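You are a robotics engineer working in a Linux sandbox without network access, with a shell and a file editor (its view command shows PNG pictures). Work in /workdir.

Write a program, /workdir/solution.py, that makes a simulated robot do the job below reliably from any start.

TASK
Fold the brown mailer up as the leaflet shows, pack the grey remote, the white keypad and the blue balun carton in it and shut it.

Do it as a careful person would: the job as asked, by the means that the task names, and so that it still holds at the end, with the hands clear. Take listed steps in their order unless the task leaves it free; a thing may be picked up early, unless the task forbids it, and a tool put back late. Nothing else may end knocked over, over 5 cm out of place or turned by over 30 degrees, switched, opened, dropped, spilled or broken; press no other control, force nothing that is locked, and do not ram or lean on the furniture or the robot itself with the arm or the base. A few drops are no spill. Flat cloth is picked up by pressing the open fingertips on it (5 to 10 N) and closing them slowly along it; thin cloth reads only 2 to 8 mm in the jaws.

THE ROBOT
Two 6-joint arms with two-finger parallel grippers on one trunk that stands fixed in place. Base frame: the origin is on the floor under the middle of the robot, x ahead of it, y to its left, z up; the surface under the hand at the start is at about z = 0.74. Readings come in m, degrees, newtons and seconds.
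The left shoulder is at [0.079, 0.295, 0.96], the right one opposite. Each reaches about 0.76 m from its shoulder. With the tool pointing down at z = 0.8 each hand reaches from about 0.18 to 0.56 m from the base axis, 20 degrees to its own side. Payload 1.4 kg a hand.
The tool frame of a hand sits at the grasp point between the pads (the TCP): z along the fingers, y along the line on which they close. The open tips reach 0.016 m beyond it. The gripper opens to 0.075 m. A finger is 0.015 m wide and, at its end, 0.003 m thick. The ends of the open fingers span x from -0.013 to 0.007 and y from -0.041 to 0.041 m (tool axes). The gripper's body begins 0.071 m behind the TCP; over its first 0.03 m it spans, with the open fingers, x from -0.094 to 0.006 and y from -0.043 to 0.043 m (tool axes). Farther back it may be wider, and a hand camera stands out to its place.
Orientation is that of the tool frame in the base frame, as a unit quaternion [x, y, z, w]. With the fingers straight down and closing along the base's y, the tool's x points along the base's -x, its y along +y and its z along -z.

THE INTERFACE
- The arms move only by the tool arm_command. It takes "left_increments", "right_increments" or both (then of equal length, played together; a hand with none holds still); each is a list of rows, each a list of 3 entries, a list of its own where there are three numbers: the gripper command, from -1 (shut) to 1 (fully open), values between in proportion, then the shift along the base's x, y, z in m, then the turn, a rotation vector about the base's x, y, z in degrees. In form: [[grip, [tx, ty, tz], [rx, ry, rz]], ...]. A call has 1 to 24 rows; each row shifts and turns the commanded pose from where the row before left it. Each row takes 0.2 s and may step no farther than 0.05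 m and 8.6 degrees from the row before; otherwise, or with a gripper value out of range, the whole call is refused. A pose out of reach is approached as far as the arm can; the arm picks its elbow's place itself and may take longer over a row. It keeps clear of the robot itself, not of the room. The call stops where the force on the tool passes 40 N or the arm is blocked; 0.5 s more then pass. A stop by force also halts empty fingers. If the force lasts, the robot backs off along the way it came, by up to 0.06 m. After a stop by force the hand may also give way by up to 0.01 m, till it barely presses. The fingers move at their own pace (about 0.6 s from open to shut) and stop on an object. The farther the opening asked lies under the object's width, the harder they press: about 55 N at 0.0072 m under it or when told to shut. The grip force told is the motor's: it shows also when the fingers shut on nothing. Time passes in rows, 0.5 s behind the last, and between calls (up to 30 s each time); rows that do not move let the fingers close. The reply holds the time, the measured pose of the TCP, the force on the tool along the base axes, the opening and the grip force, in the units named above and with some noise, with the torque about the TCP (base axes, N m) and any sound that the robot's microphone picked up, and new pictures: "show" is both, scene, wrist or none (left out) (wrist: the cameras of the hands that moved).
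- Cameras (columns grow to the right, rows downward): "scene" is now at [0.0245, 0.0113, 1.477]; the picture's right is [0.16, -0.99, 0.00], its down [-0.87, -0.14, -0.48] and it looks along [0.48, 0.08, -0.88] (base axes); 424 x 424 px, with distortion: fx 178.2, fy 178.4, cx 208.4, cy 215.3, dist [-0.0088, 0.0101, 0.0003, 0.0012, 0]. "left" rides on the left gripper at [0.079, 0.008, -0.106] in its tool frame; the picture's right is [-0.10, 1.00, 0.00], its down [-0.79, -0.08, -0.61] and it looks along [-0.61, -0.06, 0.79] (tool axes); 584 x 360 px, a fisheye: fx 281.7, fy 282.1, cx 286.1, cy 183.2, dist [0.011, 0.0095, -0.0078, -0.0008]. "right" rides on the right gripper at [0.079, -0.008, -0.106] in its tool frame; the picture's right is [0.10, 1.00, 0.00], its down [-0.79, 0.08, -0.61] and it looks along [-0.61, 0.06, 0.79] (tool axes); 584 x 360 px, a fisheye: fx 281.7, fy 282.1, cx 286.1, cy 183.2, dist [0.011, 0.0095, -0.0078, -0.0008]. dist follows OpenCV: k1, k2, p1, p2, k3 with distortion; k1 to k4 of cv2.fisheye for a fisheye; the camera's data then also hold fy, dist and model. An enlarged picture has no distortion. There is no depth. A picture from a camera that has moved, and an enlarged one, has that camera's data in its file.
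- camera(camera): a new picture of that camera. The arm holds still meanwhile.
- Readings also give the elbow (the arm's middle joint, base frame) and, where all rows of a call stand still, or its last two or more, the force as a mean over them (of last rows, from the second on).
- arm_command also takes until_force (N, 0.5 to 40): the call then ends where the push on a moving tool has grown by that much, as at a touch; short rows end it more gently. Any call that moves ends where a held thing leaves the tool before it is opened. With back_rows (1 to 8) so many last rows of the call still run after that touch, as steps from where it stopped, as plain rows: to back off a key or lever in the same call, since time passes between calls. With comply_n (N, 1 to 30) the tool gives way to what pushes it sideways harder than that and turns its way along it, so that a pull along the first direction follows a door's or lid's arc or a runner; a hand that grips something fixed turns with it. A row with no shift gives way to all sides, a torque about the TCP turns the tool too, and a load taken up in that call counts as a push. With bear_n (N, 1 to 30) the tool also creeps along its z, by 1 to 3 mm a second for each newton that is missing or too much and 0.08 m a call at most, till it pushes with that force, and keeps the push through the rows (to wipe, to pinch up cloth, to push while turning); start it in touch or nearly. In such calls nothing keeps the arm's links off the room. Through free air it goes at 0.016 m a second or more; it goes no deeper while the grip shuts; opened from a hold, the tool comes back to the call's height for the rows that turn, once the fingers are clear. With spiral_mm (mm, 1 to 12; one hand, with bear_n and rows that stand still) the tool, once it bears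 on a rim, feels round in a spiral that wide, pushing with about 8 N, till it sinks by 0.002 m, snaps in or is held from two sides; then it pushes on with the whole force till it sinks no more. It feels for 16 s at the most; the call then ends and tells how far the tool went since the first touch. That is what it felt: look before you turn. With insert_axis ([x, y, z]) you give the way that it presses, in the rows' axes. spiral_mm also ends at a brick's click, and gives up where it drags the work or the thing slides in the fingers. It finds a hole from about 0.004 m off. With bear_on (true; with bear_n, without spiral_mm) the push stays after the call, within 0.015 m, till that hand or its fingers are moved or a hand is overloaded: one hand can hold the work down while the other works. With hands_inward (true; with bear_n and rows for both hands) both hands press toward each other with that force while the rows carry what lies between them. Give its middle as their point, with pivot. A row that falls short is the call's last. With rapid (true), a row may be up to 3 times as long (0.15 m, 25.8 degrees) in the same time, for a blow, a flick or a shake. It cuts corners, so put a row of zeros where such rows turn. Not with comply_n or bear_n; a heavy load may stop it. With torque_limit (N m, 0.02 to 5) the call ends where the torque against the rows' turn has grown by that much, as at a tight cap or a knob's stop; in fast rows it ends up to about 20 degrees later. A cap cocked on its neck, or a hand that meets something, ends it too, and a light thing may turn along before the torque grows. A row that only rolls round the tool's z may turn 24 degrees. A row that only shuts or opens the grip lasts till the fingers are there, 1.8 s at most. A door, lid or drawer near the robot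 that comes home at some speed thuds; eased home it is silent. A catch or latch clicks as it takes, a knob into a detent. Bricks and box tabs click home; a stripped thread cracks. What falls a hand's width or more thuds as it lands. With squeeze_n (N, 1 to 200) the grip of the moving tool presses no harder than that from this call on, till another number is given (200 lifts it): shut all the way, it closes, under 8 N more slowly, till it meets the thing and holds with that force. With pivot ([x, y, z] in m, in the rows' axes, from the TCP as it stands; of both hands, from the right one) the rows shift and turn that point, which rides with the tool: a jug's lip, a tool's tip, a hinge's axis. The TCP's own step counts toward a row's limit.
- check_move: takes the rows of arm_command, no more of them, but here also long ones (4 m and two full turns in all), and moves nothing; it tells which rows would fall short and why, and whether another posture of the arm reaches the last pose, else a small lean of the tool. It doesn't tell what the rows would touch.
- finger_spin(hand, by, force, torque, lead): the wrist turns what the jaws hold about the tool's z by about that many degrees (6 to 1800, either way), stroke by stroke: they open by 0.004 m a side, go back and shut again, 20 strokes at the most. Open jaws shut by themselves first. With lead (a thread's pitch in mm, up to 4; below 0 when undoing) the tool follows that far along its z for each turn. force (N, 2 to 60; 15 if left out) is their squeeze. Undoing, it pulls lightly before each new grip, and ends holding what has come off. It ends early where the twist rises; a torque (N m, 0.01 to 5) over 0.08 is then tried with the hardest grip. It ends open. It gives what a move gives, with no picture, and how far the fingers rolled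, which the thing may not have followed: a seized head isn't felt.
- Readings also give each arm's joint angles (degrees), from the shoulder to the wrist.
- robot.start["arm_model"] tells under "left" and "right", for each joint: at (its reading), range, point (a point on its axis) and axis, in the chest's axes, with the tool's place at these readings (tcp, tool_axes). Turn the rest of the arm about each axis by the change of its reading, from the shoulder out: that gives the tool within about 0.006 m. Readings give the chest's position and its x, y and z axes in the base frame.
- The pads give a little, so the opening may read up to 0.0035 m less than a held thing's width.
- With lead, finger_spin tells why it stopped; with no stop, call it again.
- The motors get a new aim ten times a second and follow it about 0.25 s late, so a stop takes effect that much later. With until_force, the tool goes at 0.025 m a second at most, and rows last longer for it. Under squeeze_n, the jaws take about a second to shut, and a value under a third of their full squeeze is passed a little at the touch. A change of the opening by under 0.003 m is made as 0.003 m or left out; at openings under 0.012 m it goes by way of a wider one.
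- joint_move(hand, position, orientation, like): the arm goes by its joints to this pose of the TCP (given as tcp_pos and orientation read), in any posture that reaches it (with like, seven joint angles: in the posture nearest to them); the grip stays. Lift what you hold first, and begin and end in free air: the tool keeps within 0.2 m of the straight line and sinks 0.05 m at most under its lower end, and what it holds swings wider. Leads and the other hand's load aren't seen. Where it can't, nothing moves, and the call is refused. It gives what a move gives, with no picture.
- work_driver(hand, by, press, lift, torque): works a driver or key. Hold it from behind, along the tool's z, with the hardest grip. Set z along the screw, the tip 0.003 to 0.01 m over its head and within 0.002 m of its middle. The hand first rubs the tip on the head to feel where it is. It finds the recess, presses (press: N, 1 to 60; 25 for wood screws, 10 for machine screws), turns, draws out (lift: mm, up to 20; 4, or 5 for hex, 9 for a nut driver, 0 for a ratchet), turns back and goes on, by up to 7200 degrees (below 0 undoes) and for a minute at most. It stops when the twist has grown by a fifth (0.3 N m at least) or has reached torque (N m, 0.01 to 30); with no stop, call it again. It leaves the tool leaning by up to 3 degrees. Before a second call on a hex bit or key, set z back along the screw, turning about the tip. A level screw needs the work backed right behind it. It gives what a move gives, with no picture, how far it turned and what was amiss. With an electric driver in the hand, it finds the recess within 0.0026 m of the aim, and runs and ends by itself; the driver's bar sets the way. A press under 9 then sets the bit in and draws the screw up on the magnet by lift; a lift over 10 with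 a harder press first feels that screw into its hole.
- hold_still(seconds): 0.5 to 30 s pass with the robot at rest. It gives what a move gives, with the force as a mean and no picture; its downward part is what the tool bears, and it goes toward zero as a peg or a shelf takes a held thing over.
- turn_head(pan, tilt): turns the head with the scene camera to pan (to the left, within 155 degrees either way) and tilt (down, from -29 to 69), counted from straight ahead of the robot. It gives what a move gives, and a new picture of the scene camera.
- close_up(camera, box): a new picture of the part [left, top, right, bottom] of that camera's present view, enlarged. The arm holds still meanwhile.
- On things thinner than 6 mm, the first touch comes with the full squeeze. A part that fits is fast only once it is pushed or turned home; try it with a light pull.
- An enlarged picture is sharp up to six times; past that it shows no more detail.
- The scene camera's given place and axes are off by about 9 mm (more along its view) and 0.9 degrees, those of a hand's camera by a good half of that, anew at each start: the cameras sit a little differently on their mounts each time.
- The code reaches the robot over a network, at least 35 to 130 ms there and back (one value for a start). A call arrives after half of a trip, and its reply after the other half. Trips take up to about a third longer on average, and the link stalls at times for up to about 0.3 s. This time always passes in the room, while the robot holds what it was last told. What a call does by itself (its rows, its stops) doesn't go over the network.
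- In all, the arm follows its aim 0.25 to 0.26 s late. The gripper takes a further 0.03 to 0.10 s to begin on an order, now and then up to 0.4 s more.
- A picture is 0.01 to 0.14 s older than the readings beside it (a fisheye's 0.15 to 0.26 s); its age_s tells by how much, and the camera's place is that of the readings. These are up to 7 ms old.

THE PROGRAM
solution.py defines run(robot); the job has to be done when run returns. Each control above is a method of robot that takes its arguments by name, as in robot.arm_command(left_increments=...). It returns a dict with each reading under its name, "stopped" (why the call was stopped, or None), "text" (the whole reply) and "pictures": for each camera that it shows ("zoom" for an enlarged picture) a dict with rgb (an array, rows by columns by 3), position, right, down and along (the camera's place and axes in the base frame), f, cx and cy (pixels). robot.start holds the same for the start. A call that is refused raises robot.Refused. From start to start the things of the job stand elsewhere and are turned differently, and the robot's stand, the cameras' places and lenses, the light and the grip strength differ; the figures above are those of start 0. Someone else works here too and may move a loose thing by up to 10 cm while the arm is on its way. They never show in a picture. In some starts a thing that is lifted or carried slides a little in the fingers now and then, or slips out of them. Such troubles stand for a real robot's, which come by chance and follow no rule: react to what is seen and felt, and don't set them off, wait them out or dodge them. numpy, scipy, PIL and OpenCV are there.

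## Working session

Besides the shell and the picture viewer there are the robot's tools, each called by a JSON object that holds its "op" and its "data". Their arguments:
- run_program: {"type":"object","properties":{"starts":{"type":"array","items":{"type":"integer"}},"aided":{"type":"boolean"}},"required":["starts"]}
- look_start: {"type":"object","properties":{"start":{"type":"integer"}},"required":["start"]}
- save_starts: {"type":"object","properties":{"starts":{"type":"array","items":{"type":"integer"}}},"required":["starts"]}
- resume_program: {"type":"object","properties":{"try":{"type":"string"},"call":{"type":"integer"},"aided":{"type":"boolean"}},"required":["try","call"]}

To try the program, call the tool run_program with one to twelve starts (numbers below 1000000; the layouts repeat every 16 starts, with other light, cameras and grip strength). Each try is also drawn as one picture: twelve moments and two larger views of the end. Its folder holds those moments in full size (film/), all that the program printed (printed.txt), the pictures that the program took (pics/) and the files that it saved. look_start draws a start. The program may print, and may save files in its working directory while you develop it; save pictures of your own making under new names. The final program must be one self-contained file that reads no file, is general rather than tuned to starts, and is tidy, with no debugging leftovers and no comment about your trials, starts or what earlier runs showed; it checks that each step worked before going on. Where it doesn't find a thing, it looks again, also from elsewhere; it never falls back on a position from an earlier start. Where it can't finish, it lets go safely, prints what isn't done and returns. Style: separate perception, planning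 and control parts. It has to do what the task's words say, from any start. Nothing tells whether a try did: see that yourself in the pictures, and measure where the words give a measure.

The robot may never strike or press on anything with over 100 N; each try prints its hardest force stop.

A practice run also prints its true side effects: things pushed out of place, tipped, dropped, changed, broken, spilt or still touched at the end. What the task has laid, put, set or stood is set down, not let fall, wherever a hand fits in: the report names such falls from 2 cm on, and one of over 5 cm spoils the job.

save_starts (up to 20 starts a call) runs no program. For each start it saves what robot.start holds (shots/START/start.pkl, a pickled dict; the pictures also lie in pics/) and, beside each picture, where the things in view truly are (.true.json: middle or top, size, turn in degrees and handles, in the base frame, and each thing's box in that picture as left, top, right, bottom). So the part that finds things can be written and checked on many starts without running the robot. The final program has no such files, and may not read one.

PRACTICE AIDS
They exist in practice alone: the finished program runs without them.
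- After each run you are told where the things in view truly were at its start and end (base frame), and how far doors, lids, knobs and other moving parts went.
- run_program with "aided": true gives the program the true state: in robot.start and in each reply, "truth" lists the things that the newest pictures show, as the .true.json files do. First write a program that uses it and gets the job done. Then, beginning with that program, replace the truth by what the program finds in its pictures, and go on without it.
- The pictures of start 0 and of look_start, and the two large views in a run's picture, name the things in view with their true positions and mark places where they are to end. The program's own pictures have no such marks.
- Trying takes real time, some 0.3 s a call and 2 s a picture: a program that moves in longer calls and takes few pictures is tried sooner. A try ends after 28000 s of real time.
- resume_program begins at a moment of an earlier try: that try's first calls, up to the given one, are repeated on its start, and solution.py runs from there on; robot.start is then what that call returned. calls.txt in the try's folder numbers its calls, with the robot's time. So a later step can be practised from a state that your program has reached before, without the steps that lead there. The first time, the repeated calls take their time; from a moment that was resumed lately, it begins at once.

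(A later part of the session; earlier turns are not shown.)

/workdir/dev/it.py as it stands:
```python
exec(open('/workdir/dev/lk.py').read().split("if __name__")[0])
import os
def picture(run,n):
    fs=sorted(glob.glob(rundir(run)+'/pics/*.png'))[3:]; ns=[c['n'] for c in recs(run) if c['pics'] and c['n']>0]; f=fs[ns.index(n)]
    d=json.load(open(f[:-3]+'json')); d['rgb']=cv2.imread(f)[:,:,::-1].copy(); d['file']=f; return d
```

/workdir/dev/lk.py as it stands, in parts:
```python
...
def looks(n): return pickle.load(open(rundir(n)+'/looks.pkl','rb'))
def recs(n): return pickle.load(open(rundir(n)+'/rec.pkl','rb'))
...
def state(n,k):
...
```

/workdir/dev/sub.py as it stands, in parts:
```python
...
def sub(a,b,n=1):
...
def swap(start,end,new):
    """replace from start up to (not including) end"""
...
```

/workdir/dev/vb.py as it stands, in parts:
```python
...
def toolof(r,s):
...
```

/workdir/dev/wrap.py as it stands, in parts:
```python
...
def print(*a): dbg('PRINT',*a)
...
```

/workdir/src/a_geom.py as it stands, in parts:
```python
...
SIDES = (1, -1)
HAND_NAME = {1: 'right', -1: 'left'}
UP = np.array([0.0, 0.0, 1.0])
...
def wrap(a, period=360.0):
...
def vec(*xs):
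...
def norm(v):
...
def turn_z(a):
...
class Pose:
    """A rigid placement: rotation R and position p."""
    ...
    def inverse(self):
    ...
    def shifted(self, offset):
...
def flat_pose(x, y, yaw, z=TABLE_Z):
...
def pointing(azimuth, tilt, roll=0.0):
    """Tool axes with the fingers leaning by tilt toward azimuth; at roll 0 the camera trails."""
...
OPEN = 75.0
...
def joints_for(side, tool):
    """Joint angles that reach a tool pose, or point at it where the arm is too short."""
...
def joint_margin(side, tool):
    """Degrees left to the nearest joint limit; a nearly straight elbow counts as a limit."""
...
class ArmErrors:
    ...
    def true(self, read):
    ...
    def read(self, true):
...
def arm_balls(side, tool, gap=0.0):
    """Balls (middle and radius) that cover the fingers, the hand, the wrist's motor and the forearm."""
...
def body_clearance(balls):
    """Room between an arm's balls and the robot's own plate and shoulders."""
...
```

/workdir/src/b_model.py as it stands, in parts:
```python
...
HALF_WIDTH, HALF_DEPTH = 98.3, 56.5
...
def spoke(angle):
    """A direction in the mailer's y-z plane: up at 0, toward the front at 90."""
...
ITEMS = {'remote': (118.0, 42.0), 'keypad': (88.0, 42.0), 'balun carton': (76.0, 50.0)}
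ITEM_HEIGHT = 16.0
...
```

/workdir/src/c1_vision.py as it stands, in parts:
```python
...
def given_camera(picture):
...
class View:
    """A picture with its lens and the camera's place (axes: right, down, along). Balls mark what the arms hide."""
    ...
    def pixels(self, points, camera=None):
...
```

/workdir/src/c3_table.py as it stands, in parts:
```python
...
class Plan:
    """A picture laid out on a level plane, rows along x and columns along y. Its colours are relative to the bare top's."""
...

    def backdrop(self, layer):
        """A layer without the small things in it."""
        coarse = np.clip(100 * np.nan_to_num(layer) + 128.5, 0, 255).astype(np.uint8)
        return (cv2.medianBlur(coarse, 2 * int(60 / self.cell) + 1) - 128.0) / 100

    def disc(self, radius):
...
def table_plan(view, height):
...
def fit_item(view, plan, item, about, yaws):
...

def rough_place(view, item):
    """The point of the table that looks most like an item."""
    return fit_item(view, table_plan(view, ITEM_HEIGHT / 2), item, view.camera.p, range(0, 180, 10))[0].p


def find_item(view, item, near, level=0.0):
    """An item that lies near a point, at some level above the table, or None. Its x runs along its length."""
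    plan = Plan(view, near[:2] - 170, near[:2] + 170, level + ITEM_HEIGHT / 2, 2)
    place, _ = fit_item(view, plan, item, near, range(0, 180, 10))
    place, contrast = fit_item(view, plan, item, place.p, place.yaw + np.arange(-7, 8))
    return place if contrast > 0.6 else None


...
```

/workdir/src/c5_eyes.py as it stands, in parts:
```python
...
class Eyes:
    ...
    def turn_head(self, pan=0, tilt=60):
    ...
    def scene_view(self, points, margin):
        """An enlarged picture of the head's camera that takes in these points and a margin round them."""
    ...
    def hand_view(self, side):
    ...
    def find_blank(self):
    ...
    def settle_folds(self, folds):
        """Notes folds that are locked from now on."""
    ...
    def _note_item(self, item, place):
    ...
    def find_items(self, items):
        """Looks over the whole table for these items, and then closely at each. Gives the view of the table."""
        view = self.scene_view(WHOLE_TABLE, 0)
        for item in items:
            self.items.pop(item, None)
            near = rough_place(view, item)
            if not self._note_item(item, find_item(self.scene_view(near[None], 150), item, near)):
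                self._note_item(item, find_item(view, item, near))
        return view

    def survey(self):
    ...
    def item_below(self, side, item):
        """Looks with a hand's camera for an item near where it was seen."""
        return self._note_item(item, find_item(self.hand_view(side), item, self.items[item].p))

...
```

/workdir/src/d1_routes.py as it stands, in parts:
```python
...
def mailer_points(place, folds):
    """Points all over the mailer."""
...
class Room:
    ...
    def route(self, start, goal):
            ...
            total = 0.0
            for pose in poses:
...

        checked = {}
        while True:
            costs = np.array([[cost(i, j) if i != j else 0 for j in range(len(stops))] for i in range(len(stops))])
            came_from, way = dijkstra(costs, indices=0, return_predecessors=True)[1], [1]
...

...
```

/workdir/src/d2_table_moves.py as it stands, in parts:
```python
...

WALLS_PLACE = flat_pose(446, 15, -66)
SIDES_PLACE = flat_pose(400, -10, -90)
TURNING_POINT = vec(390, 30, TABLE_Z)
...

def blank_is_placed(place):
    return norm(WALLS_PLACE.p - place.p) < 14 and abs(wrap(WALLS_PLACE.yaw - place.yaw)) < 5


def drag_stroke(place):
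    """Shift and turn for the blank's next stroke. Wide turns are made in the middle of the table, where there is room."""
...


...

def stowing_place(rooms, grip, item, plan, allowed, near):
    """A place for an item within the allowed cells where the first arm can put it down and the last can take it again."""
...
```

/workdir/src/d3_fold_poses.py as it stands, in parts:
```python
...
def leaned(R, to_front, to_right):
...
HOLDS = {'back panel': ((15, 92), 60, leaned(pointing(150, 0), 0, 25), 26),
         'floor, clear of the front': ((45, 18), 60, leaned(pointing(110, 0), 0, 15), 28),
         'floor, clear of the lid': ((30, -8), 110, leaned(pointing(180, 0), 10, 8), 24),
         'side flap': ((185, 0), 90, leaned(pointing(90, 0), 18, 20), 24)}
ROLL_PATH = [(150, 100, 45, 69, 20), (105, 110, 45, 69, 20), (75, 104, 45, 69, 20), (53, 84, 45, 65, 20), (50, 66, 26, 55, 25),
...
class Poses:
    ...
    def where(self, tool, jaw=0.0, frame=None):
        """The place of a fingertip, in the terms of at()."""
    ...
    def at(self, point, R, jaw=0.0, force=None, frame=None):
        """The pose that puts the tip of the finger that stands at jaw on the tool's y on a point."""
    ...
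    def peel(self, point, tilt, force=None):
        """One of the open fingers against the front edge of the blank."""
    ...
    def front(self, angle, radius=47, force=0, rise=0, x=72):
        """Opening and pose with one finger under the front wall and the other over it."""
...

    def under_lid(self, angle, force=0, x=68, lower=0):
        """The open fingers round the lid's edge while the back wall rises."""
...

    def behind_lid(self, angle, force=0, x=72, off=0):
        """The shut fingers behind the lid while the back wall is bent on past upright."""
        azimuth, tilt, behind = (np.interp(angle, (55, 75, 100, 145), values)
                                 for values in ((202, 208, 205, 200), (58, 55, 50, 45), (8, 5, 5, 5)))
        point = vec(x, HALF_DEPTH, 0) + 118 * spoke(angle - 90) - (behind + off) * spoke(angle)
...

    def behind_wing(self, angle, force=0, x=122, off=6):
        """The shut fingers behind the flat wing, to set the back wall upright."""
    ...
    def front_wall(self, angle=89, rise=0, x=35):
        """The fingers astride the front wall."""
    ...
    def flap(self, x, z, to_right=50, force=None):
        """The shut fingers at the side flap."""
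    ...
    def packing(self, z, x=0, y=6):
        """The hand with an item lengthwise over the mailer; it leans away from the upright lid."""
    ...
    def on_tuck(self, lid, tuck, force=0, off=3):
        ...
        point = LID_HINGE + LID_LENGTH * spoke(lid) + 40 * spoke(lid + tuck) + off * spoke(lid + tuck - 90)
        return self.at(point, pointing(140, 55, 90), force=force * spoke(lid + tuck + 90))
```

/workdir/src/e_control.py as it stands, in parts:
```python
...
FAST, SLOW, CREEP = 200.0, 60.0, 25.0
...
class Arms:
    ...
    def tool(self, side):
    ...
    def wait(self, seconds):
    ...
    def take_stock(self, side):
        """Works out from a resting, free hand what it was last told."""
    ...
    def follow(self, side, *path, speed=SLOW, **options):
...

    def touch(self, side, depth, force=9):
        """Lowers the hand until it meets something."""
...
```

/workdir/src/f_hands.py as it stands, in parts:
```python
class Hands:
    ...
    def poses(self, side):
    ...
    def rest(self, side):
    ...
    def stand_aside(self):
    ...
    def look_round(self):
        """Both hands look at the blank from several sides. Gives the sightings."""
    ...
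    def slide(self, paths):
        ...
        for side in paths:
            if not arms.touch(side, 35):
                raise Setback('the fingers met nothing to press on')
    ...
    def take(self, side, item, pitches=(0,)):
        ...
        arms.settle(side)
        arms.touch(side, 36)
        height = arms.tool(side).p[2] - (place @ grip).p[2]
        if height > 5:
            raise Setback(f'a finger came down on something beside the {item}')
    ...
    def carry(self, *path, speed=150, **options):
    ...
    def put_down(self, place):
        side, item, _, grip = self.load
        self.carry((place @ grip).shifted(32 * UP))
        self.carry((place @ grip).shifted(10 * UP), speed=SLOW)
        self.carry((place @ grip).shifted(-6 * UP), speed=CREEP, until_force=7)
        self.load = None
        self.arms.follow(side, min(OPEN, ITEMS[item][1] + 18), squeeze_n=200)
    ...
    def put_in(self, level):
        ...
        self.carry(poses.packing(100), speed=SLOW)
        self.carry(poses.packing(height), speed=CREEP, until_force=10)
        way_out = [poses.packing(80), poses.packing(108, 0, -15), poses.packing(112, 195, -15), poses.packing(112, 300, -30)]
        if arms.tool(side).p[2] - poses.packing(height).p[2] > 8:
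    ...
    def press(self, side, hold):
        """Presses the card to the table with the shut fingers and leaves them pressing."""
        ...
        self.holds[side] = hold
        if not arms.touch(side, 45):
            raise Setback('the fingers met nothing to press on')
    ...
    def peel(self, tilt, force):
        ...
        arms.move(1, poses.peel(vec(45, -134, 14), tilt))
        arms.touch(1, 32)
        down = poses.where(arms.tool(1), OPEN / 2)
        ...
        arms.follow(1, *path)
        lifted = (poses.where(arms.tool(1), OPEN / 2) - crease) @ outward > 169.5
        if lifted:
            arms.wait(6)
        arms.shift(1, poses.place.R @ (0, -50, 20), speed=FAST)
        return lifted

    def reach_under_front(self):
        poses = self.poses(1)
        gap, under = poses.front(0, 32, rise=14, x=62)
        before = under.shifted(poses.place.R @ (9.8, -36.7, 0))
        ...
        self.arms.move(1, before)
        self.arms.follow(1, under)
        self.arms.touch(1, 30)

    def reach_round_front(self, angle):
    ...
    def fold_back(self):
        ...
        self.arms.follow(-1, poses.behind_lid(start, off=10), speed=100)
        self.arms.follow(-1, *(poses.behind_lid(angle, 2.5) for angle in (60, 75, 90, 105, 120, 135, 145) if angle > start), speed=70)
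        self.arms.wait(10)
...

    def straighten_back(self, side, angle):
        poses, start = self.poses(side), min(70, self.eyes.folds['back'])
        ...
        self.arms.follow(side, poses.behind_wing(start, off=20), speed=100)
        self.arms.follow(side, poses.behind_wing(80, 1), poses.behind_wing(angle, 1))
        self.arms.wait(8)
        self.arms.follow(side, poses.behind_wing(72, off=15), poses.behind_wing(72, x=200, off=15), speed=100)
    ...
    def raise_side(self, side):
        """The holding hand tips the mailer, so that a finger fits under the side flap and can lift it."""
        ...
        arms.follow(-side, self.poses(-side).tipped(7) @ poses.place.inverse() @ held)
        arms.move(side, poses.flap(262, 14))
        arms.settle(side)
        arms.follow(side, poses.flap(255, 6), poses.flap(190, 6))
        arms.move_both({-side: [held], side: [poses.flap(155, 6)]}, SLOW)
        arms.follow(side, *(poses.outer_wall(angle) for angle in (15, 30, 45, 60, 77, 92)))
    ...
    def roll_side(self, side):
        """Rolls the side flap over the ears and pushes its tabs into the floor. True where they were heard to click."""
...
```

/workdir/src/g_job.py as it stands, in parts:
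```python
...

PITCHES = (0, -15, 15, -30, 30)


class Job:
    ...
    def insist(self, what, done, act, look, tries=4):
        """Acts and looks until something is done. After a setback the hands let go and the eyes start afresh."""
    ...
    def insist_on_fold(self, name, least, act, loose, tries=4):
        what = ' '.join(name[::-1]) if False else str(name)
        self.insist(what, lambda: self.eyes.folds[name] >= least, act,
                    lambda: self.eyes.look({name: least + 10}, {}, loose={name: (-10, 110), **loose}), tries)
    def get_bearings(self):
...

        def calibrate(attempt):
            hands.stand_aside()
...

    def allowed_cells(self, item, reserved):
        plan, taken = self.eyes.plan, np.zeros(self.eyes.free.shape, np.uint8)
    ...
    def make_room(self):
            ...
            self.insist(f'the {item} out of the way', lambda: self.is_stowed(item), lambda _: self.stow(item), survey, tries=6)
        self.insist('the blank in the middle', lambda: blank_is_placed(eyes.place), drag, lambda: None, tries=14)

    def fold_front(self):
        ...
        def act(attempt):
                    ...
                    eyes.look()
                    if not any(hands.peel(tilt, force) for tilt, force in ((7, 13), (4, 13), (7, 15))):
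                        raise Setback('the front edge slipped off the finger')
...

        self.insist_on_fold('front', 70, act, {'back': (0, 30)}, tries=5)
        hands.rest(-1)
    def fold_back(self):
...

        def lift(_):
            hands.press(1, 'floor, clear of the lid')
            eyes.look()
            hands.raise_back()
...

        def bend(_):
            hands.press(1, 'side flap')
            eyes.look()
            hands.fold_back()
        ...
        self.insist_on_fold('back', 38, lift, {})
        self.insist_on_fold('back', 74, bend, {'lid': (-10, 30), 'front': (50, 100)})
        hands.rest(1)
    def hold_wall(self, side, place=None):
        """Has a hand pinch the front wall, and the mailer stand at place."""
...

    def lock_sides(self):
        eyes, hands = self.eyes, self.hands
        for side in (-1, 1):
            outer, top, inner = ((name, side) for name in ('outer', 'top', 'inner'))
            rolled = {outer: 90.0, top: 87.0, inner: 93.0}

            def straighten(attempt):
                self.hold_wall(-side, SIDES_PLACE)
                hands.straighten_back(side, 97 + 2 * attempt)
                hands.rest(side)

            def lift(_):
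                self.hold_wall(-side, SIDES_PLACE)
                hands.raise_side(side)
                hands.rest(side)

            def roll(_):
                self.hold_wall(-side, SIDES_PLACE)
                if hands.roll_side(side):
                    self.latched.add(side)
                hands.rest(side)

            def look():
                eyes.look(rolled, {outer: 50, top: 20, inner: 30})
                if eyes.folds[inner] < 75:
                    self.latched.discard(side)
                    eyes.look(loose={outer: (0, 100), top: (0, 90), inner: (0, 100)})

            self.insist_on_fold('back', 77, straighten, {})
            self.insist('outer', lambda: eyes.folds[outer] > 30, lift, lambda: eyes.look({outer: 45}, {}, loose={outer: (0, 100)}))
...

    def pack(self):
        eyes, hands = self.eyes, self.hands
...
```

View /workdir/pics/m.png

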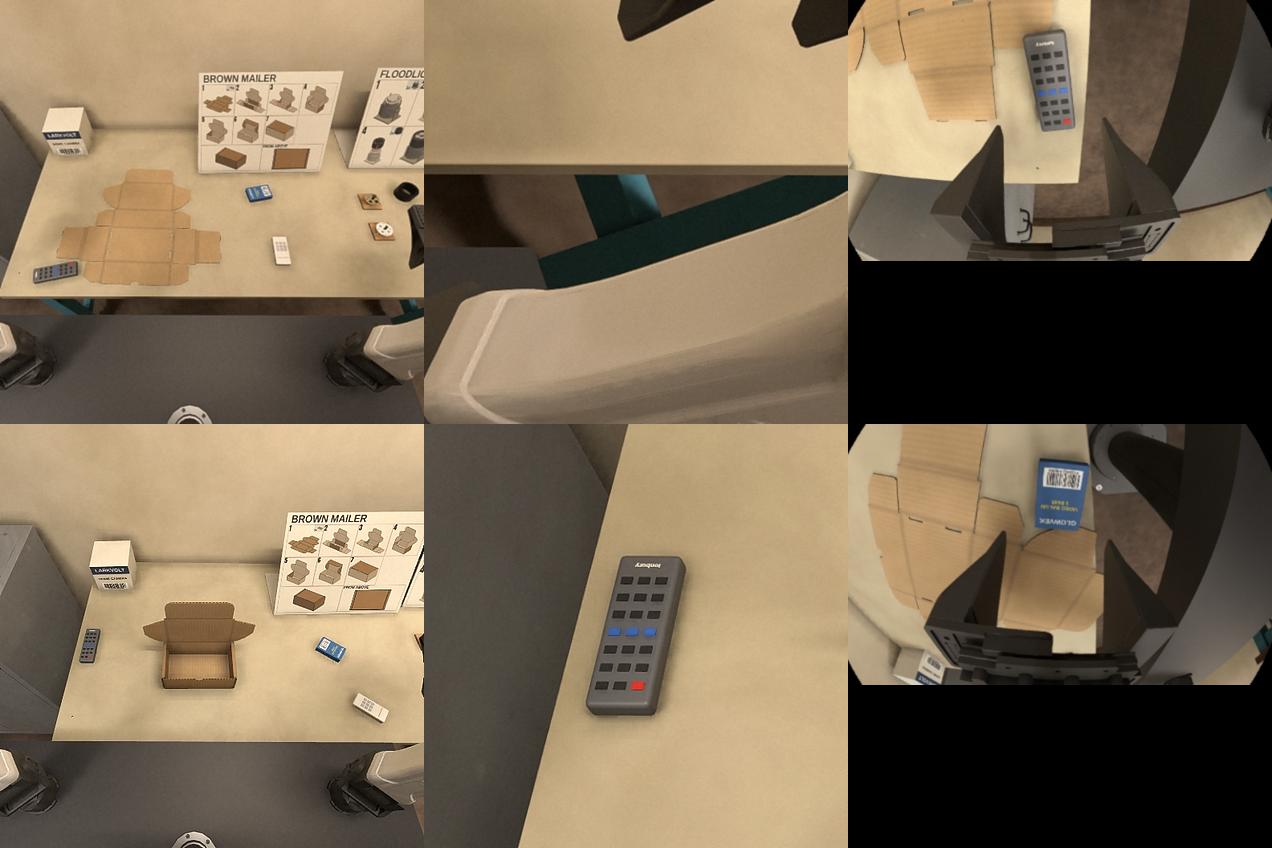

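```bash
cd /workdir; cp -r src src_094; python3 - <<'EOF'
exec(open('/workdir/dev/sub.py').read())
sub('''    def backdrop(self, layer):''','''    def leave_out(self, mask):
        for layer in (self.redness, self.yellowness, self.light):
            layer[mask] = np.nan

    def on_table(self):
        """Leaves out what lies beyond the edges of the table's top."""
        bare = ((self.yellowness > -0.055) | (self.green > 250)) & (self.light > -0.6)
        bare = cv2.morphologyEx(bare.astype(np.uint8), cv2.MORPH_OPEN, self.disc(8))
        _, labels, sizes, _ = cv2.connectedComponentsWithStats(bare)
        large = 1 + np.flatnonzero(sizes[1:, cv2.CC_STAT_AREA] > 0.1 * bare.sum())
        if len(large):
            hull = cv2.convexHull(cv2.findNonZero(np.isin(labels, large).astype(np.uint8)))
            self.leave_out(cv2.fillConvexPoly(np.zeros_like(bare), hull, 1) == 0)
        return self

    def backdrop(self, layer):''')
swap("def rough_place(view, item):","def find_item(view",'''def rough_places(view, item):
    """The points of the table that look most like an item, the best first."""
    plan = table_plan(view, ITEM_HEIGHT / 2).on_table()
    for _ in range(3):
        point = fit_item(view, plan, item, view.camera.p, range(0, 180, 10))[0].p
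        yield point
        plan.leave_out(np.linalg.norm(plan.xy - point[:2], axis=2) < 70)


''')
sub("plan = Plan(view, near[:2] - 170, near[:2] + 170, level + ITEM_HEIGHT / 2, 2)","plan = Plan(view, near[:2] - 170, near[:2] + 170, level + ITEM_HEIGHT / 2, 2).on_table()")
sub('''            near = rough_place(view, item)
            if not self._note_item(item, find_item(self.scene_view(near[None], 150), item, near)):
                self._note_item(item, find_item(view, item, near))
''','''            for near in rough_places(view, item):
                if self._note_item(item, find_item(self.scene_view(near[None], 150), item, near) or find_item(view, item, near)):
                    break
''')
sub("    return place if contrast > 0.6 else None\n","    find_item.contrast = contrast\n    return place if contrast > 0.6 else None\n")
EOF
cat > dev/it2.py <<'EOF'
exec(open('/workdir/dev/it.py').read())
TN={'remote':'grey remote','keypad':'white keypad','balun carton':'blue balun carton'}
for d in sorted(glob.glob('/workdir/runs/%s*'%sys.argv[1])):
    run=d.split('/')[-1]; R=recs(run); ks=sorted(int(f.split('_')[-1][:-4]) for f in glob.glob(d+'/state_*.b64')); k,job,G,*_=state(run,[k for k in ks if k>0][0]); E=job.eyes; lookn={L['n'] for L in looks(run)}; out=[]; cs=[]
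    for c in R:
        if not c['pics'] or c['n']<[k for k in ks if k>0][0]-3 or c['n'] in lookn or c['name']=='turn_head': continue
        p=picture(run,c['n']); tr={i:G['gauge']@flat_pose(1000*t['centre'][0],1000*t['centre'][1],t['yaw']+90) for i in TN for t in [c['items'].get(TN[i])] if t}
        if c['name']=='camera':
            s=1 if c['kw']['camera']=='right' else -1; T=job.arms.errors[s].true(toolof(R[c['n']-1]['r'],s)); v=View(p,T@E.mounts[s],(arm_balls(s,T,75)+(0,0,0,-3))[:10]); its=[min(tr,key=lambda i:norm(tr[i].p[:2]-T.p[:2]))]; whole=False
        else:
            v=View(p,given_camera(p)@E.correction); b=c['kw']['box']; whole=b[2]-b[0]>200
            its=list(tr) if whole else [min(tr,key=lambda i:norm(v.pixels(tr[i].p)-212))]
        for i in its:
            if norm(tr[i].p[:2]-1000*np.array(c['box']['centre'][:2]))<40 and c['ang'].get('front',0)>50: continue
            if whole:
                ps=list(rough_places(v,i)); rank=[norm(q[:2]-tr[i].p[:2])<40 for q in ps]
                if not rank[0]: out.append('#%d %s rank %s'%(c['n'],i,rank))
                for q,ok in zip(ps,rank):
                    P=find_item(v,i,q)
                    if P and norm(P.p[:2]-tr[i].p[:2])>20: out.append('#%d %s FALSE %s %.2f'%(c['n'],i,P.p[:2],find_item.contrast))
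            else:
                P=find_item(v,i,tr[i].p+(10,-10,0)); cs.append(find_item.contrast)
                if not P: out.append('#%d %s miss %.2f'%(c['n'],i,find_item.contrast))
                else:
                    e=tr[i].inverse()@P
                    if abs(e.p[1])>4 or abs(e.p[0])>7 or abs(wrap(e.yaw,180))>6: out.append('#%d %s %s err %.0f %.0f %.0f'%(c['n'],c['name'][:3],i,*e.p[:2],wrap(e.yaw,180)))
    print(run,len(cs),'min %.2f'%min(cs),'; '.join(out)[:900])
EOF
(python3 dev/it2.py '094_start6[457]' > /tmp/a.txt 2>&1 & python3 dev/it2.py '094_start[67][680]' > /tmp/b.txt 2>&1; wait; cat /tmp/a.txt /tmp/b.txt | cut -c1-1000 | head -30)
```

```text
094_start64 23 min 0.81 #150 remote FALSE [654. 556.] 0.70; #156 cam remote err -3 7 -0; #174 remote FALSE [660. 558.] 0.71; #176 remote FALSE [656. 556.] 0.69; #182 cam remote err 5 -5 -0; #204 remote FALSE [664. 560.] 0.71; #206 remote FALSE [654. 556.] 0.70; #228 remote FALSE [650. 554.] 0.69; #230 remote FALSE [656. 554.] 0.67; #246 remote FALSE [664. 558.] 0.69; #248 remote FALSE [654. 556.] 0.71; #272 remote FALSE [654. 556.] 0.70; #274 remote FALSE [654. 556.] 0.70
094_start65 16 min 0.74 #50 clo keypad err 1 -4 5; #75 clo keypad err 1 -4 5; #392 clo keypad err 1 -4 5; #417 keypad FALSE [404. -22.] 0.65; #418 clo keypad err 1 -4 5
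094_start67 10 min 0.77 
094_start66 54 min 0.74 #49 clo remote err -2 4 -1; #66 clo remote err -2 4 0; #71 cam remote err 1 4 -1; #142 clo keypad err 0 0 -7; #155 keypad FALSE [956. -80.] 0.61; #159 clo keypad err 0 0 -7; #179 clo keypad err 0 0 -7; #198 clo keypad err 0 0 -7; #224 keypad FALSE [956. -80.] 0.62; #226 clo keypad err 0 0 -7; #251 clo keypad err 0 0 -7; #273 keypad FALSE [956. -80.] 0.62; #277 clo keypad err 0 0 -7; #297 remote FALSE [466. 484.] 0.62; #297 keypad FALSE [886. -92.] 0.62; #621 clo keypad err 0 0 -7; #625 cam remote err -5 -4 0; #632 clo keypad err 0 0 -8; #659 keypad FALSE [426.   4.] 0.69; #660 clo keypad err 0 0 -7
094_start68 16 min 0.82 #92 remote FALSE [ 452. -534.] 0.61; #147 remote FALSE [ 460. -538.] 0.65; #161 remote FALSE [ 460. -538.] 0.64; #196 remote FALSE [ 454. -540.] 0.63; #215 remote FALSE [ 460. -540.] 0.63; #231 remote FALSE [ 452. -538.] 0.61; #620 cam remote err 1 -4 -0; #643 keypad FALSE [404.  14.] 0.71; #648 cam keypad err -0 6 2
094_start70 21 min 0.56 #79 balun carton miss 0.56; #81 keypad rank [False, False, False]; #508 remote FALSE [338. 368.] 0.70; #536 keypad FALSE [400.  14.] 0.69
```

```bash
cd /workdir; python3 - <<'EOF'
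exec(open('/workdir/dev/sub.py').read())
sub("    find_item.contrast = contrast\n    return place if contrast > 0.6 else None\n","    return place if contrast > least else None\n")
sub("def find_item(view, item, near, level=0.0):","def find_item(view, item, near, least):")
sub('''An item that lies near a point, at some level above the table, or None. Its x runs along its length.''','''An item that lies near a point and stands out by at least so much, or None. Its x runs along its length.''')
sub("near[:2] + 170, level + ITEM_HEIGHT / 2, 2)","near[:2] + 170, ITEM_HEIGHT / 2, 2)")
sub('''            for near in rough_places(view, item):
                if self._note_item(item, find_item(self.scene_view(near[None], 150), item, near) or find_item(view, item, near)):
''','''            for near, least in zip(rough_places(view, item), (0.62, 0.73, 0.73)):
                if self._note_item(item, find_item(self.scene_view(near[None], 150), item, near, least)):
''')
sub("    for _ in range(3):\n        point = fit_item","    while True:\n        point = fit_item")
sub("find_item(self.hand_view(side), item, self.items[item].p))","find_item(self.hand_view(side), item, self.items[item].p, 0.52))")

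# touch
swap("    def touch(self, side, depth, force=9):",None,'''    def touch(self, side, height, force=9, **options):
        """Lowers the hand onto what is expected so far below it. Gives the height that was left, or None where it met nothing.
        The joints' friction can pass for a touch, so an early one counts only when it comes again."""
        level, goal = self.aim[side].p[2] - height, self.aim[side].shifted(-(height + 16) * UP)
        for _ in range(5):
            before = self.tool(side).p[2]
            if self.follow(side, goal, speed=CREEP, until_force=force, **options):
                return None
            if self.tool(side).p[2] < level + 5 or self.tool(side).p[2] > before - 1.5:
                break
        return self.tool(side).p[2] - level
''')
sub("            if not arms.touch(side, 35):","            if arms.touch(side, 18) is None:")
sub("        if not arms.touch(side, 45):","        if arms.touch(side, 25) is None:")
sub("        arms.touch(1, 32)","        arms.touch(1, 14)")
sub('''        arms.touch(side, 36)
        height = arms.tool(side).p[2] - (place @ grip).p[2]
''','''        arms.touch(side, 22)
        height = arms.tool(side).p[2] - (place @ grip).p[2]
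''')
sub('''        self.carry((place @ grip).shifted(32 * UP))
        self.carry((place @ grip).shifted(10 * UP), speed=SLOW)
        self.carry((place @ grip).shifted(-6 * UP), speed=CREEP, until_force=7)
''','''        self.carry(*level_path(side, self.arms.aim[side], (place @ grip).shifted(32 * UP)))
        self.carry((place @ grip).shifted(10 * UP), speed=SLOW)
        self.arms.touch(side, 10, 7, holding=True)
''')
sub('''        self.carry(poses.packing(height), speed=CREEP, until_force=10)
''','''        short = arms.touch(side, 92 - height, 10, holding=True) or 0
''') if 0 else None
sub('''def stowing_place(''','''def level_path(side, start, goal):
    """Poses that carry a level item from start to goal, turning it the way and at the time that suit the arm best."""
    swing, times = Pose(goal.R @ start.R.T).yaw, np.linspace(0, 1, 9)[1:-1]
    paths = [[Pose(turn_z(angle * t ** lag) @ start.R, start.p + t * (goal.p - start.p)) for t in times] + [goal]
             for angle in (swing, swing - 360 * np.sign(swing)) for lag in (1, 3, 0.4)]
    return max(paths, key=lambda path: min(12, *(joint_margin(side, pose) for pose in path)))


def stowing_place(''')

# front: set the back crease with the finger underneath
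sub('''        lifted = (poses.where(arms.tool(1), OPEN / 2) - crease) @ outward > 169.5
        if lifted:
            arms.wait(6)
''','''        lifted = (poses.where(arms.tool(1), OPEN / 2) - crease) @ outward > 169.5
        if lifted:
            arms.wait(4)
''')
sub('''        self.arms.follow(1, under)
        self.arms.touch(1, 30)
''','''        self.arms.follow(1, under, *(poses.under_floor(angle, 2) for angle in (15, 30, 45)))
        self.arms.wait(7)
        self.arms.follow(1, *(poses.under_floor(angle) for angle in (30, 15)), under)
        self.arms.touch(1, 14)
''')
sub('''    def reach_under_front(self):
''','''    def reach_under_front(self):
        """Slips a finger under the front, and with it makes sure of the slight fold in the back crease."""
''')
sub('''    def under_lid(self,''','''    def under_floor(self, angle, force=0):
        """The same finger as it lifts front and floor about the back crease."""
        point = vec(62, HALF_DEPTH, 0) + 145 * spoke(90 - angle)
        return self.at(point, pointing(105, 50, -90), 27.5, force * spoke(-angle))

    def under_lid(self,''')
sub("((7, 13), (4, 13), (7, 15))","((4, 13), (7, 13), (2, 15))")
sub("self.insist_on_fold('front', 70, act","self.insist_on_fold('front', 60, act")

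# back
sub("WALLS_PLACE = flat_pose(446, 15, -66)","WALLS_PLACE = flat_pose(446, 15, -62)")
sub("(60, 75, 90, 105, 120, 135, 145) if angle > start","(60, 75, 90, 105, 120, 135, 147, 156) if angle > start")
sub('''        def lift(_):
            hands.press(1, 'floor, clear of the lid')
''','''        def square_up():
            if not blank_is_placed(eyes.place, 1.6):
                self.hold_wall(-1, WALLS_PLACE)
                hands.rest(-1)
                eyes.look(loose={'front': (50, 100)})

        def lift(_):
            square_up()
            hands.press(1, 'floor, clear of the lid')
''')
sub('''        def bend(_):
            hands.press(1, 'side flap')''','''        def bend(_):
            square_up()
            hands.press(1, 'side flap')''')
swap("def blank_is_placed(place):","def drag_stroke",'''def blank_is_placed(place, slack=1.0):
    return norm(WALLS_PLACE.p - place.p) < 14 * slack and abs(wrap(WALLS_PLACE.yaw - place.yaw)) < 4.5 * slack


''')
sub("bend, {'lid': (-10, 30), 'front': (50, 100)})","bend, {'front': (40, 100)})")
sub("drag, lambda: None, tries=14)","drag, lambda: None, tries=22)")

# sides
sub("poses.flap(255, 6), poses.flap(190, 6))","poses.flap(255, 12), poses.flap(190, 12))")
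sub("side: [poses.flap(155, 6)]}, SLOW)","side: [poses.flap(160, 11)]}, SLOW)")
sub("poses.flap(262, 14))","poses.flap(262, 16))")
swap("    def lock_sides(self):","    def pack(self):",'''    def lock_sides(self):
        eyes, hands = self.eyes, self.hands
        for side in (-1, 1):
            outer, top, inner = ((name, side) for name in ('outer', 'top', 'inner'))
            locked = {outer: 90.0, top: 88.0, inner: 92.0, 'front': 89.0, 'back': 89.0, ('front ear', side): 90.0, ('back ear', side): 90.0}

            def lift(_):
                self.hold_wall(-side, SIDES_PLACE)
                hands.raise_side(side)
                hands.rest(side)

            def roll(_):
                self.hold_wall(-side, SIDES_PLACE)
                if eyes.folds['back'] < 85:
                    hands.straighten_back(side)
                if hands.roll_side(side):
                    self.latched.add(side)
                hands.rest(side)

            def look():
                eyes.look(locked, {outer: 52.0, top: 37.0, inner: 70.0}, {outer: 50.0, top: 10.0, inner: 10.0}, loose={outer: (30, 95)})
                if eyes.folds[outer] < 78:
                    self.latched.discard(side)

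            self.insist_on_fold(outer, 30, lift, {})
            self.insist(f'the {HAND_NAME[side]} wall locked', lambda: side in self.latched, roll, look)
            eyes.settle_folds(locked)

''')
sub("def straighten_back(self, side, angle):","def straighten_back(self, side):")
sub("poses.behind_wing(angle, 1))\n        self.arms.wait(8)","poses.behind_wing(97, 1))\n        self.arms.wait(5)")
sub('''        what = ' '.join(name[::-1]) if False else str(name)
''','''        what = f'the {name} folded' if isinstance(name, str) else f'the {HAND_NAME[name[1]]} {name[0]} folded'
''')
EOF
cat > /tmp/q.py <<'EOF'
exec(open('/workdir/dev/vb.py').read())
np.set_printoptions(precision=0)
for yaw in (-55,-62,-69):
  for d in ((0,0),(20,0),(-20,0),(0,20),(0,-20)):
    P=flat_pose(446+d[0],15+d[1],yaw); R,L=Poses(1,P,{}),Poses(-1,P,{})
    m=lambda s,ps: '%3.0f'%min(min(joint_margin(s,p),body_clearance(arm_balls(s,p))) for p in ps)
    hold=lambda po,h: [po.at(vec(*HOLDS[h][0],z),HOLDS[h][2]) for z in (0,HOLDS[h][1])]
    print(yaw,d,'peel',m(1,[R.peel(vec(45,-134,z),4) for z in (0,50)]+[R.peel(vec(45,-73,125),4)]),'floor',m(1,[R.under_floor(a) for a in (5,15,30,45)]),'front',m(1,[R.front(a)[1] for a in (0,10,45,70,110,145)]),'under',m(-1,[L.under_lid(16,x=165,lower=18)]+[L.under_lid(a) for a in (16,45,75,92)]+[L.under_lid(45,x=180)]),
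      'behind',m(-1,[L.behind_lid(43,x=190,off=10),L.behind_lid(75,x=190)]+[L.behind_lid(a) for a in (43,60,90,120,156)]),'holds',[m(s,hold(po,h)) for s,po,h in ((-1,L,'back panel'),(-1,L,'floor, clear of the front'),(1,R,'floor, clear of the lid'),(1,R,'side flap'))],'pinch',m(-1,[L.front_wall(72,70),L.front_wall()]))
P=WALLS_PLACE; R,L=Poses(1,P,{}),Poses(-1,P,{})
def apart(a,b): return (np.linalg.norm(a[:,None,:3]-b[:,:3],axis=2)-a[:,3,None]-b[:,3]).min()
h=HOLDS['back panel']; print([round(apart(arm_balls(1,R.under_floor(a),55),arm_balls(-1,L.at(vec(*h[0],3),h[2])))) for a in (15,30,45)])
h=HOLDS['side flap']; print([round(apart(arm_balls(-1,L.behind_lid(a)),arm_balls(1,R.at(vec(*h[0],3),h[2])))) for a in (90,145,156)])
EOF
python3 /tmp/q.py
```

```text
-55 (0, 0) peel  23 floor  16 front  15 under  37 behind  30 holds [' 51', ' 51', ' 33', '  8'] pinch  52
-55 (20, 0) peel  20 floor  15 front  13 under  37 behind  30 holds [' 42', ' 48', ' 30', '-12'] pinch  56
-55 (-20, 0) peel  26 floor  18 front  16 under  37 behind  30 holds [' 57', ' 54', ' 34', ' 25'] pinch  49
-55 (0, 20) peel  21 floor  18 front  17 under  35 behind  30 holds [' 53', ' 52', ' 31', '  4'] pinch  49
-55 (0, -20) peel  25 floor  14 front  12 under  39 behind  30 holds [' 48', ' 50', ' 31', ' 10'] pinch  56
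-62 (0, 0) peel  25 floor  24 front  23 under  33 behind  22 holds [' 43', ' 48', ' 35', ' 33'] pinch  49
-62 (20, 0) peel  22 floor  22 front  22 under  34 behind  16 holds [' 33', ' 45', ' 32', ' 20'] pinch  53
-62 (-20, 0) peel  28 floor  23 front  19 under  33 behind  25 holds [' 51', ' 51', ' 38', ' 38'] pinch  46
-62 (0, 20) peel  23 floor  26 front  26 under  32 behind  16 holds [' 46', ' 49', ' 33', ' 31'] pinch  46
-62 (0, -20) peel  27 floor  22 front  20 under  35 behind  27 holds [' 39', ' 47', ' 37', ' 32'] pinch  53
-69 (0, 0) peel  27 floor  27 front  23 under  31 behind -12 holds [' 34', ' 44', ' 36', ' 43'] pinch  47
-69 (20, 0) peel  23 floor  29 front  27 under  31 behind -12 holds [' 22', ' 41', ' 33', ' 39'] pinch  51
-69 (-20, 0) peel  29 floor  24 front  19 under  31 behind   3 holds [' 44', ' 48', ' 38', ' 46'] pinch  43
-69 (0, 20) peel  25 floor  31 front  26 under  30 behind -12 holds [' 37', ' 45', ' 33', ' 43'] pinch  44
-69 (0, -20) peel  28 floor  24 front  20 under  32 behind -12 holds [' 30', ' 43', ' 38', ' 42'] pinch  50
[123, 111, 96]
[243, 236, 239]
```

```bash
cd /workdir; cat > /tmp/q.py <<'EOF'
exec(open('/workdir/dev/vb.py').read())
np.set_printoptions(precision=0)
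for ang in (43,60,75):
  for az,ti in ((202,58),(208,55),(195,58),(190,58),(195,50),(202,50),(208,45),(202,42),(215,45),(195,66),(202,66)):
    s=''
    for yaw in (-55,-62,-69,-74):
        P=flat_pose(456,20,yaw); L=Poses(-1,P,{})
        ps=[L.at(vec(x,HALF_DEPTH,0)+118*spoke(ang-90)-(8+off)*spoke(ang),pointing(az,ti,90)) for x,off in ((72,0),(190,10))]
        s+=' %4.0f'%min(joint_margin(-1,p) for p in ps)
    b=arm_balls(-1,ps[0]); T=cKDTree(mailer_points(P,{'back':ang,'front':72})); c=T.query(b[:,:3])[0]-b[:,3]
    print(ang,az,ti,s,'card',c[1:5],c[10:].min().round(),'table',(b[:,2]-b[:,3]).min().round()-740,joints_for(-1,ps[0]))
for spot in ((185,0),(150,0),(140,-10)):
  for tf,tr in ((18,20),(5,20),(-10,20),(18,30),(0,30)):
    print(spot,tf,tr,[round(min(joint_margin(1,Poses(1,flat_pose(466,25,y),{}).at(vec(*spot,z),leaned(pointing(90,0),tf,tr))) for z in (0,90))) for y in (-50,-55,-62,-70)],end=' | ')
  print()
EOF
python3 /tmp/q.py
```

```text
43 202 58    30   18  -12  -13 card [-0. -3. 16. 36.] 15.0 table 68.0 [ 2. 88. 14. 85. 32. -7.]
43 208 55    27  -12  -13  -16 card [-1. -4. 14. 31.] 5.0 table 69.0 [  3.  87.  14.  92.  36. -15.]
43 195 58    30   30   11  -12 card [-2. -8. 11. 40.] 12.0 table 68.0 [ 1. 87. 14. 75. 32.  5.]
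43 190 58    31   30   27  -12 card [ -4. -10.   9.  42.] 10.0 table 68.0 [ 1. 80. 28. 60. 33. 13.]
43 195 50    38   37    8  -12 card [ -4. -10.   9.  30.] 7.0 table 69.0 [ 3. 85. 14. 76. 40.  6.]
43 202 50    38   21  -12  -12 card [-3. -9. 11. 27.] 4.0 table 69.0 [ 4. 85. 14. 84. 40. -4.]
43 208 45    32  -12  -12  -12 card [ -5. -11.   6.  19.] -5.0 table 70.0 [  5.  84.  14.  89.  45. -10.]
43 202 42    41   18  -12  -12 card [ -7. -13.   4.  17.] -4.0 table 70.0 [ 5. 83. 14. 83. 48. -1.]
43 215 45    15  -12  -13  -15 card [-4. -7.  6. 19.] -8.0 table 70.0 [  6.  85.  14.  94.  46. -18.]
43 195 66    22   22   -7  -12 card [ 0. -2. 16. 48.] 20.0 table 65.0 [ 0. 90. 14. 74. 24.  3.]
43 202 66    22   10  -15  -20 card [ 2.  1. 20. 45.] 24.0 table 65.0 [  1.  90.  14.  88.  25. -12.]
60 202 58    30   23   -4  -15 card [ 5.  5. 28. 58.] 23.0 table 92.0 [ 3. 85. 14. 86. 32. -6.]
60 208 55    30   12  -16  -19 card [ 5.  7. 30. 55.] 16.0 table 92.0 [  4.  84.  14.  93.  36. -14.]
60 195 58    30   30   18  -12 card [ 3.  0. 24. 56.] 19.0 table 92.0 [ 2. 77. 30. 68. 32.  6.]
60 190 58    31   30   30   14 card [ 1. -3. 21. 53.] 16.0 table 92.0 [ 2. 66. 52. 50. 33. 15.]
60 195 50    38   38   21   -1 card [ 1. -3. 21. 51.] 13.0 table 93.0 [ 4. 77. 25. 72. 40.  8.]
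60 202 50    38   26    1  -12 card [ 3.  1. 25. 50.] 10.0 table 93.0 [ 4. 83. 14. 85. 40. -2.]
60 208 45    33   18  -12  -13 card [ 2.  1. 22. 46.] -0.0 table 93.0 [ 6. 82. 14. 90. 45. -8.]
60 202 42    41   28   -5  -12 card [ 0. -4. 19. 43.] -3.0 table 94.0 [ 6. 81. 14. 85. 48.  0.]
60 215 45    23  -12  -15  -17 card [ 4.  5. 24. 47.] -1.0 table 93.0 [  7.  82.  14.  96.  46. -17.]
60 195 66    22   22   12  -13 card [ 5.  4. 28. 59.] 24.0 table 88.0 [ 1. 78. 32. 65. 24.  5.]
60 202 66    22   16  -17  -22 card [ 8. 10. 32. 64.] 29.0 table 88.0 [  2.  87.  14.  89.  24. -11.]
75 202 58    30   27    7  -17 card [ 9. 13. 39. 72.] 31.0 table 105.0 [ 4. 83. 14. 87. 32. -4.]
75 208 55    33   17   -4  -20 card [10. 15. 41. 72.] 26.0 table 106.0 [  5.  83.  14.  93.  36. -12.]
75 195 58    30   30   24    8 card [ 7.  8. 35. 67.] 26.0 table 105.0 [ 3. 63. 54. 56. 32.  8.]
75 190 58    31   30   30   21 card [ 5.  3. 31. 64.] 21.0 table 105.0 [ 3. 57. 67. 42. 33. 17.]
75 195 50    39   38   26   13 card [ 6.  5. 31. 65.] 20.0 table 107.0 [ 5. 62. 51. 60. 40.  9.]
75 202 50    38   30   13   -6 card [ 7.  9. 36. 68.] 19.0 table 107.0 [ 5. 78. 20. 83. 40. -1.]
75 208 45    36   22    4  -15 card [ 8. 11. 36. 66.] 9.0 table 107.0 [ 7. 80. 14. 91. 45. -7.]
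75 202 42    44   31   17  -12 card [ 6.  6. 33. 63.] 6.0 table 108.0 [ 7. 79. 14. 86. 48.  2.]
75 215 45    27   12  -12  -19 card [10. 15. 38. 67.] 8.0 table 107.0 [  8.  80.  14.  97.  46. -15.]
75 195 66    22   22   18   -1 card [ 8.  9. 37. 70.] 28.0 table 102.0 [ 2. 65. 56. 53. 24.  7.]
75 202 66    22   22   -2  -23 card [11. 15. 42. 75.] 34.0 table 102.0 [ 3. 86. 14. 88. 24. -8.]
(185, 0) 18 20 [-12, -12, 19, 40] | (185, 0) 5 20 [-12, -12, -12, -12] | (185, 0) -10 20 [-15, -14, -13, -12] | (185, 0) 18 30 [-12, -12, 8, 38] | (185, 0) 0 30 [-12, -12, -12, -12] | 
(150, 0) 18 20 [-12, -4, 27, 43] | (150, 0) 5 20 [-12, -12, -12, 3] | (150, 0) -10 20 [-14, -13, -12, -12] | (150, 0) 18 30 [-12, -12, 21, 43] | (150, 0) 0 30 [-12, -12, -12, -12] | 
(140, -10) 18 20 [-12, 15, 34, 46] | (140, -10) 5 20 [-12, -12, -12, 16] | (140, -10) -10 20 [-14, -13, -12, -12] | (140, -10) 18 30 [-12, -3, 30, 46] | (140, -10) 0 30 [-12, -12, -12, -12] | 
```

```bash
cd /workdir; python3 - <<'EOF'
exec(open('/workdir/dev/sub.py').read())
sub("'side flap': ((185, 0), 90, leaned(pointing(90, 0), 18, 20), 24)","'side flap': ((178, -8), 90, leaned(pointing(90, 0), 25, 18), 24)")
sub("((202, 208, 205, 200), (58, 55, 50, 45), (8, 5, 5, 5))","((199, 203, 205, 200), (58, 55, 50, 45), (9, 6, 5, 5))")
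swap("def blank_is_placed(place, slack=1.0):","def drag_stroke",'''def blank_is_placed(place):
    return norm(WALLS_PLACE.p - place.p) < 14 and abs(wrap(WALLS_PLACE.yaw - place.yaw)) < 5


''')
sub('''            if not blank_is_placed(eyes.place, 1.6):
                self.hold_wall(-1, WALLS_PLACE)
''','''            if not back_in_reach(eyes.place):
                self.hold_wall(-1, BACK_PLACE)
''')
sub("SIDES_PLACE = flat_pose(400","BACK_PLACE = flat_pose(434, 10, -61)\nSIDES_PLACE = flat_pose(400")
sub('''        return self.at(point, pointing(140, 55, 90), force=force * spoke(lid + tuck + 90))
''','''        return self.at(point, pointing(140, 55, 90), force=force * spoke(lid + tuck + 90))


def back_in_reach(place):
    """Whether the arms can fold the back wall where the mailer lies."""
    (x, y), _, R, _ = HOLDS['side flap']
    margins = [joint_margin(-1, Poses(-1, place, {}).behind_lid(43, x=x)) for x in (72, 190)]
    return min(*margins, joint_margin(1, Poses(1, place, {}).at(vec(x, y, 0), R))) > 10 and norm(place.p - BACK_PLACE.p) < 45
''')
# bearings: do not calibrate again for a missing item
swap("        def calibrate(attempt):","    def allowed_cells",'''        def survey(attempt):
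            hands.stand_aside()
            eyes.turn_head(*HEAD_TURNS[attempt])
            eyes.find_blank()
            eyes.survey()

        def calibrate(attempt):
            survey(attempt)
            self.arms.errors = eyes.calibrate(hands.look_round())
            for side in SIDES:
                self.arms.take_stock(side)
            self.calibrated = True

        self.insist('the arms calibrated', lambda: self.calibrated, calibrate, lambda: self.calibrated and eyes.survey())
        self.insist('the items found', lambda: len(eyes.items) == len(ITEMS), lambda attempt: survey(attempt - 3), lambda: None)

''')
sub("PITCHES = (0, -15, 15, -30, 30)\n","PITCHES = (0, -15, 15, -30, 30)\nHEAD_TURNS = ((0, 60), (12, 55), (-12, 55), (0, 64))\n")
EOF
cat > /tmp/q.py <<'EOF'
exec(open('/workdir/dev/vb.py').read())
for x in (434,446,460):
  print(x,[(y,int(back_in_reach(flat_pose(x,15,y)))) for y in range(-72,-49,2)])
EOF
python3 /tmp/q.py; grep -n "def put_in" -A18 src/f_hands.py
```

```text
434 [(-72, 0), (-70, 0), (-68, 1), (-66, 1), (-64, 1), (-62, 1), (-60, 1), (-58, 1), (-56, 1), (-54, 1), (-52, 1), (-50, 1)]
446 [(-72, 0), (-70, 0), (-68, 1), (-66, 1), (-64, 1), (-62, 1), (-60, 1), (-58, 1), (-56, 1), (-54, 1), (-52, 1), (-50, 1)]
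460 [(-72, 0), (-70, 0), (-68, 0), (-66, 0), (-64, 1), (-62, 1), (-60, 1), (-58, 1), (-56, 1), (-54, 1), (-52, 1), (-50, 1)]
154:    def put_in(self, level):
155-        """Lays the held item on the pile in the mailer."""
156-        side, item = self.load[:2]
157-        arms, poses = self.arms, self.poses(side)
158-        beside, height = poses.packing(62, 300, -20), 27 + level * ITEM_HEIGHT
159-        self.carry(Pose(arms.aim[side].R, beside.p), beside, poses.packing(112, 195, -15), poses.packing(112, 0, -15))
160-        arms.settle(side)
161-        self.carry(poses.packing(100), speed=SLOW)
162-        self.carry(poses.packing(height), speed=CREEP, until_force=10)
163-        way_out = [poses.packing(80), poses.packing(108, 0, -15), poses.packing(112, 195, -15), poses.packing(112, 300, -30)]
164-        if arms.tool(side).p[2] - poses.packing(height).p[2] > 8:
165-            self.carry(*way_out[1:])
166-            raise Setback(f'something is in the way of the {item}')
167-        self.load = None
168-        arms.follow(side, arms.gap(side) + 8, squeeze_n=200)
169-        arms.move(side, *way_out, speed=150)
170-
171-    # Holding the mailer
172-
```

```bash
cd /workdir; grep -n -B2 -A6 -i 'slipped\|held thing left' runs/094_start64/log.txt | cut -c1-170 | head -30; cat > /tmp/q.py <<'EOF'
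exec(open('/workdir/dev/lk.py').read().split("if __name__")[0])
np.set_printoptions(precision=0,suppress=True,linewidth=200)
k,job,G,*_=state('094_start64',153)
for c in recs('094_start64'):
    if (162<=c['n']<=174) and 'left_tcp_pos' in c['r']:
        rd=c['r']; T=job.arms.errors[-1].true(toolof(rd,-1)); t=c['items']['grey remote']
        print(c['n'],c['name'][:4],T.p,'q',joints_for(-1,toolof(rd,-1)),'gap%.0f'%(1000*rd['left_finger_gap']),G['gauge'](1000*np.array(t['centre'])),t['yaw'],t.get('tilt'),(rd['stopped'] or '')[11:65],[k for k in rd if 'reach' in k])
EOF
python3 /tmp/q.py; grep -il "slip" runs/*/printed.txt runs/*/*.txt 2>/dev/null | sort -u | head; ls runs/094_start64 | grep -v state
```

```text
41-  item #212 keypad (380,-254,1) err 7,2,-0
42-> take 1 keypad (0, -15, 15, -30, 30) #209-222 t315 
43:  STOP 223 stopped in row 13 (right hand): the held thing left the tool; the commanded pose is now th
44:> put_down (290,-252,-90) #222-224 SETBACK stopped in row 13 (right hand): the held thing left the tool; the commanded pose is now the measured one
45:PRINT Setback, the keypad out of the way: stopped in row 13 (right hand): the held thing left the tool; the commanded pose is now the measured one
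46-> withdraw #224-226 t325 
47-  look #229  (387,156,-91) q0.94 err 0,0,0.1 
48-  item #232 keypad (296,-248,101) err -2,0,2
49--- the balun carton out of the way #233
50-> slide  #233-244 t346 
51-  look #247  (387,156,-91) q0.94 err 0,0,0.1 
162 arm_ [298. 380. 756.] q [-28.  22. 137.  20.  90.  75.] gap75 [262. 435. 748.] -165.0 0 row 8 (left hand): the force on the tool changed by as []
163 arm_ [297. 382. 760.] q [-28.  20. 138.  20.  91.  75.] gap75 [262. 435. 748.] -165.0 0  []
164 arm_ [296. 382. 761.] q [-27.  20. 138.  21.  91.  76.] gap42 [269. 438. 748.] -159.0 0  []
165 arm_ [299. 383. 795.] q [-27.  14. 135.  29.  91.  76.] gap42 [272. 440. 782.] -159.0 0  []
166 arm_ [268. 407. 795.] q [-15.   9. 141.  28.  90. -82.] gap42 [297. 350. 781.] 31.0 1  []
167 arm_ [265. 410. 794.] q [ -16.    6.  145.   27.   90. -106.] gap42 [271. 345. 781.] 9.0 1  []
168 arm_ [263. 408. 772.] q [ -16.   11.  147.   21.   91. -107.] gap42 [268. 344. 759.] 8.0 2  []
169 arm_ [264. 410. 761.] q [ -16.   14.  148.   17.   91. -107.] gap42 [269. 345. 750.] 7.0 2 row 4 (left hand): the force on the tool changed by as []
170 arm_ [263. 410. 761.] q [ -16.   14.  148.   17.   91. -107.] gap60 [268. 344. 750.] 7.0 2  []
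171 arm_ [272. 415. 826.] q [ -17.   -0.  142.   35.   91. -107.] gap60 [268. 344. 750.] 7.0 2  []
172 arm_ [242. 481. 962.] q [-37.   3. 105.  70.  91. -38.] gap60 [268. 344. 750.] 7.0 2  []
173 arm_ [240. 479. 962.] q [-37.   3. 105.  70.  91. -37.] gap60 [268. 344. 750.] 7.0 2  []
calls.txt
film
film.png
log.txt
looks.pkl
pics
printed.txt
rec.pkl
solution.py
```

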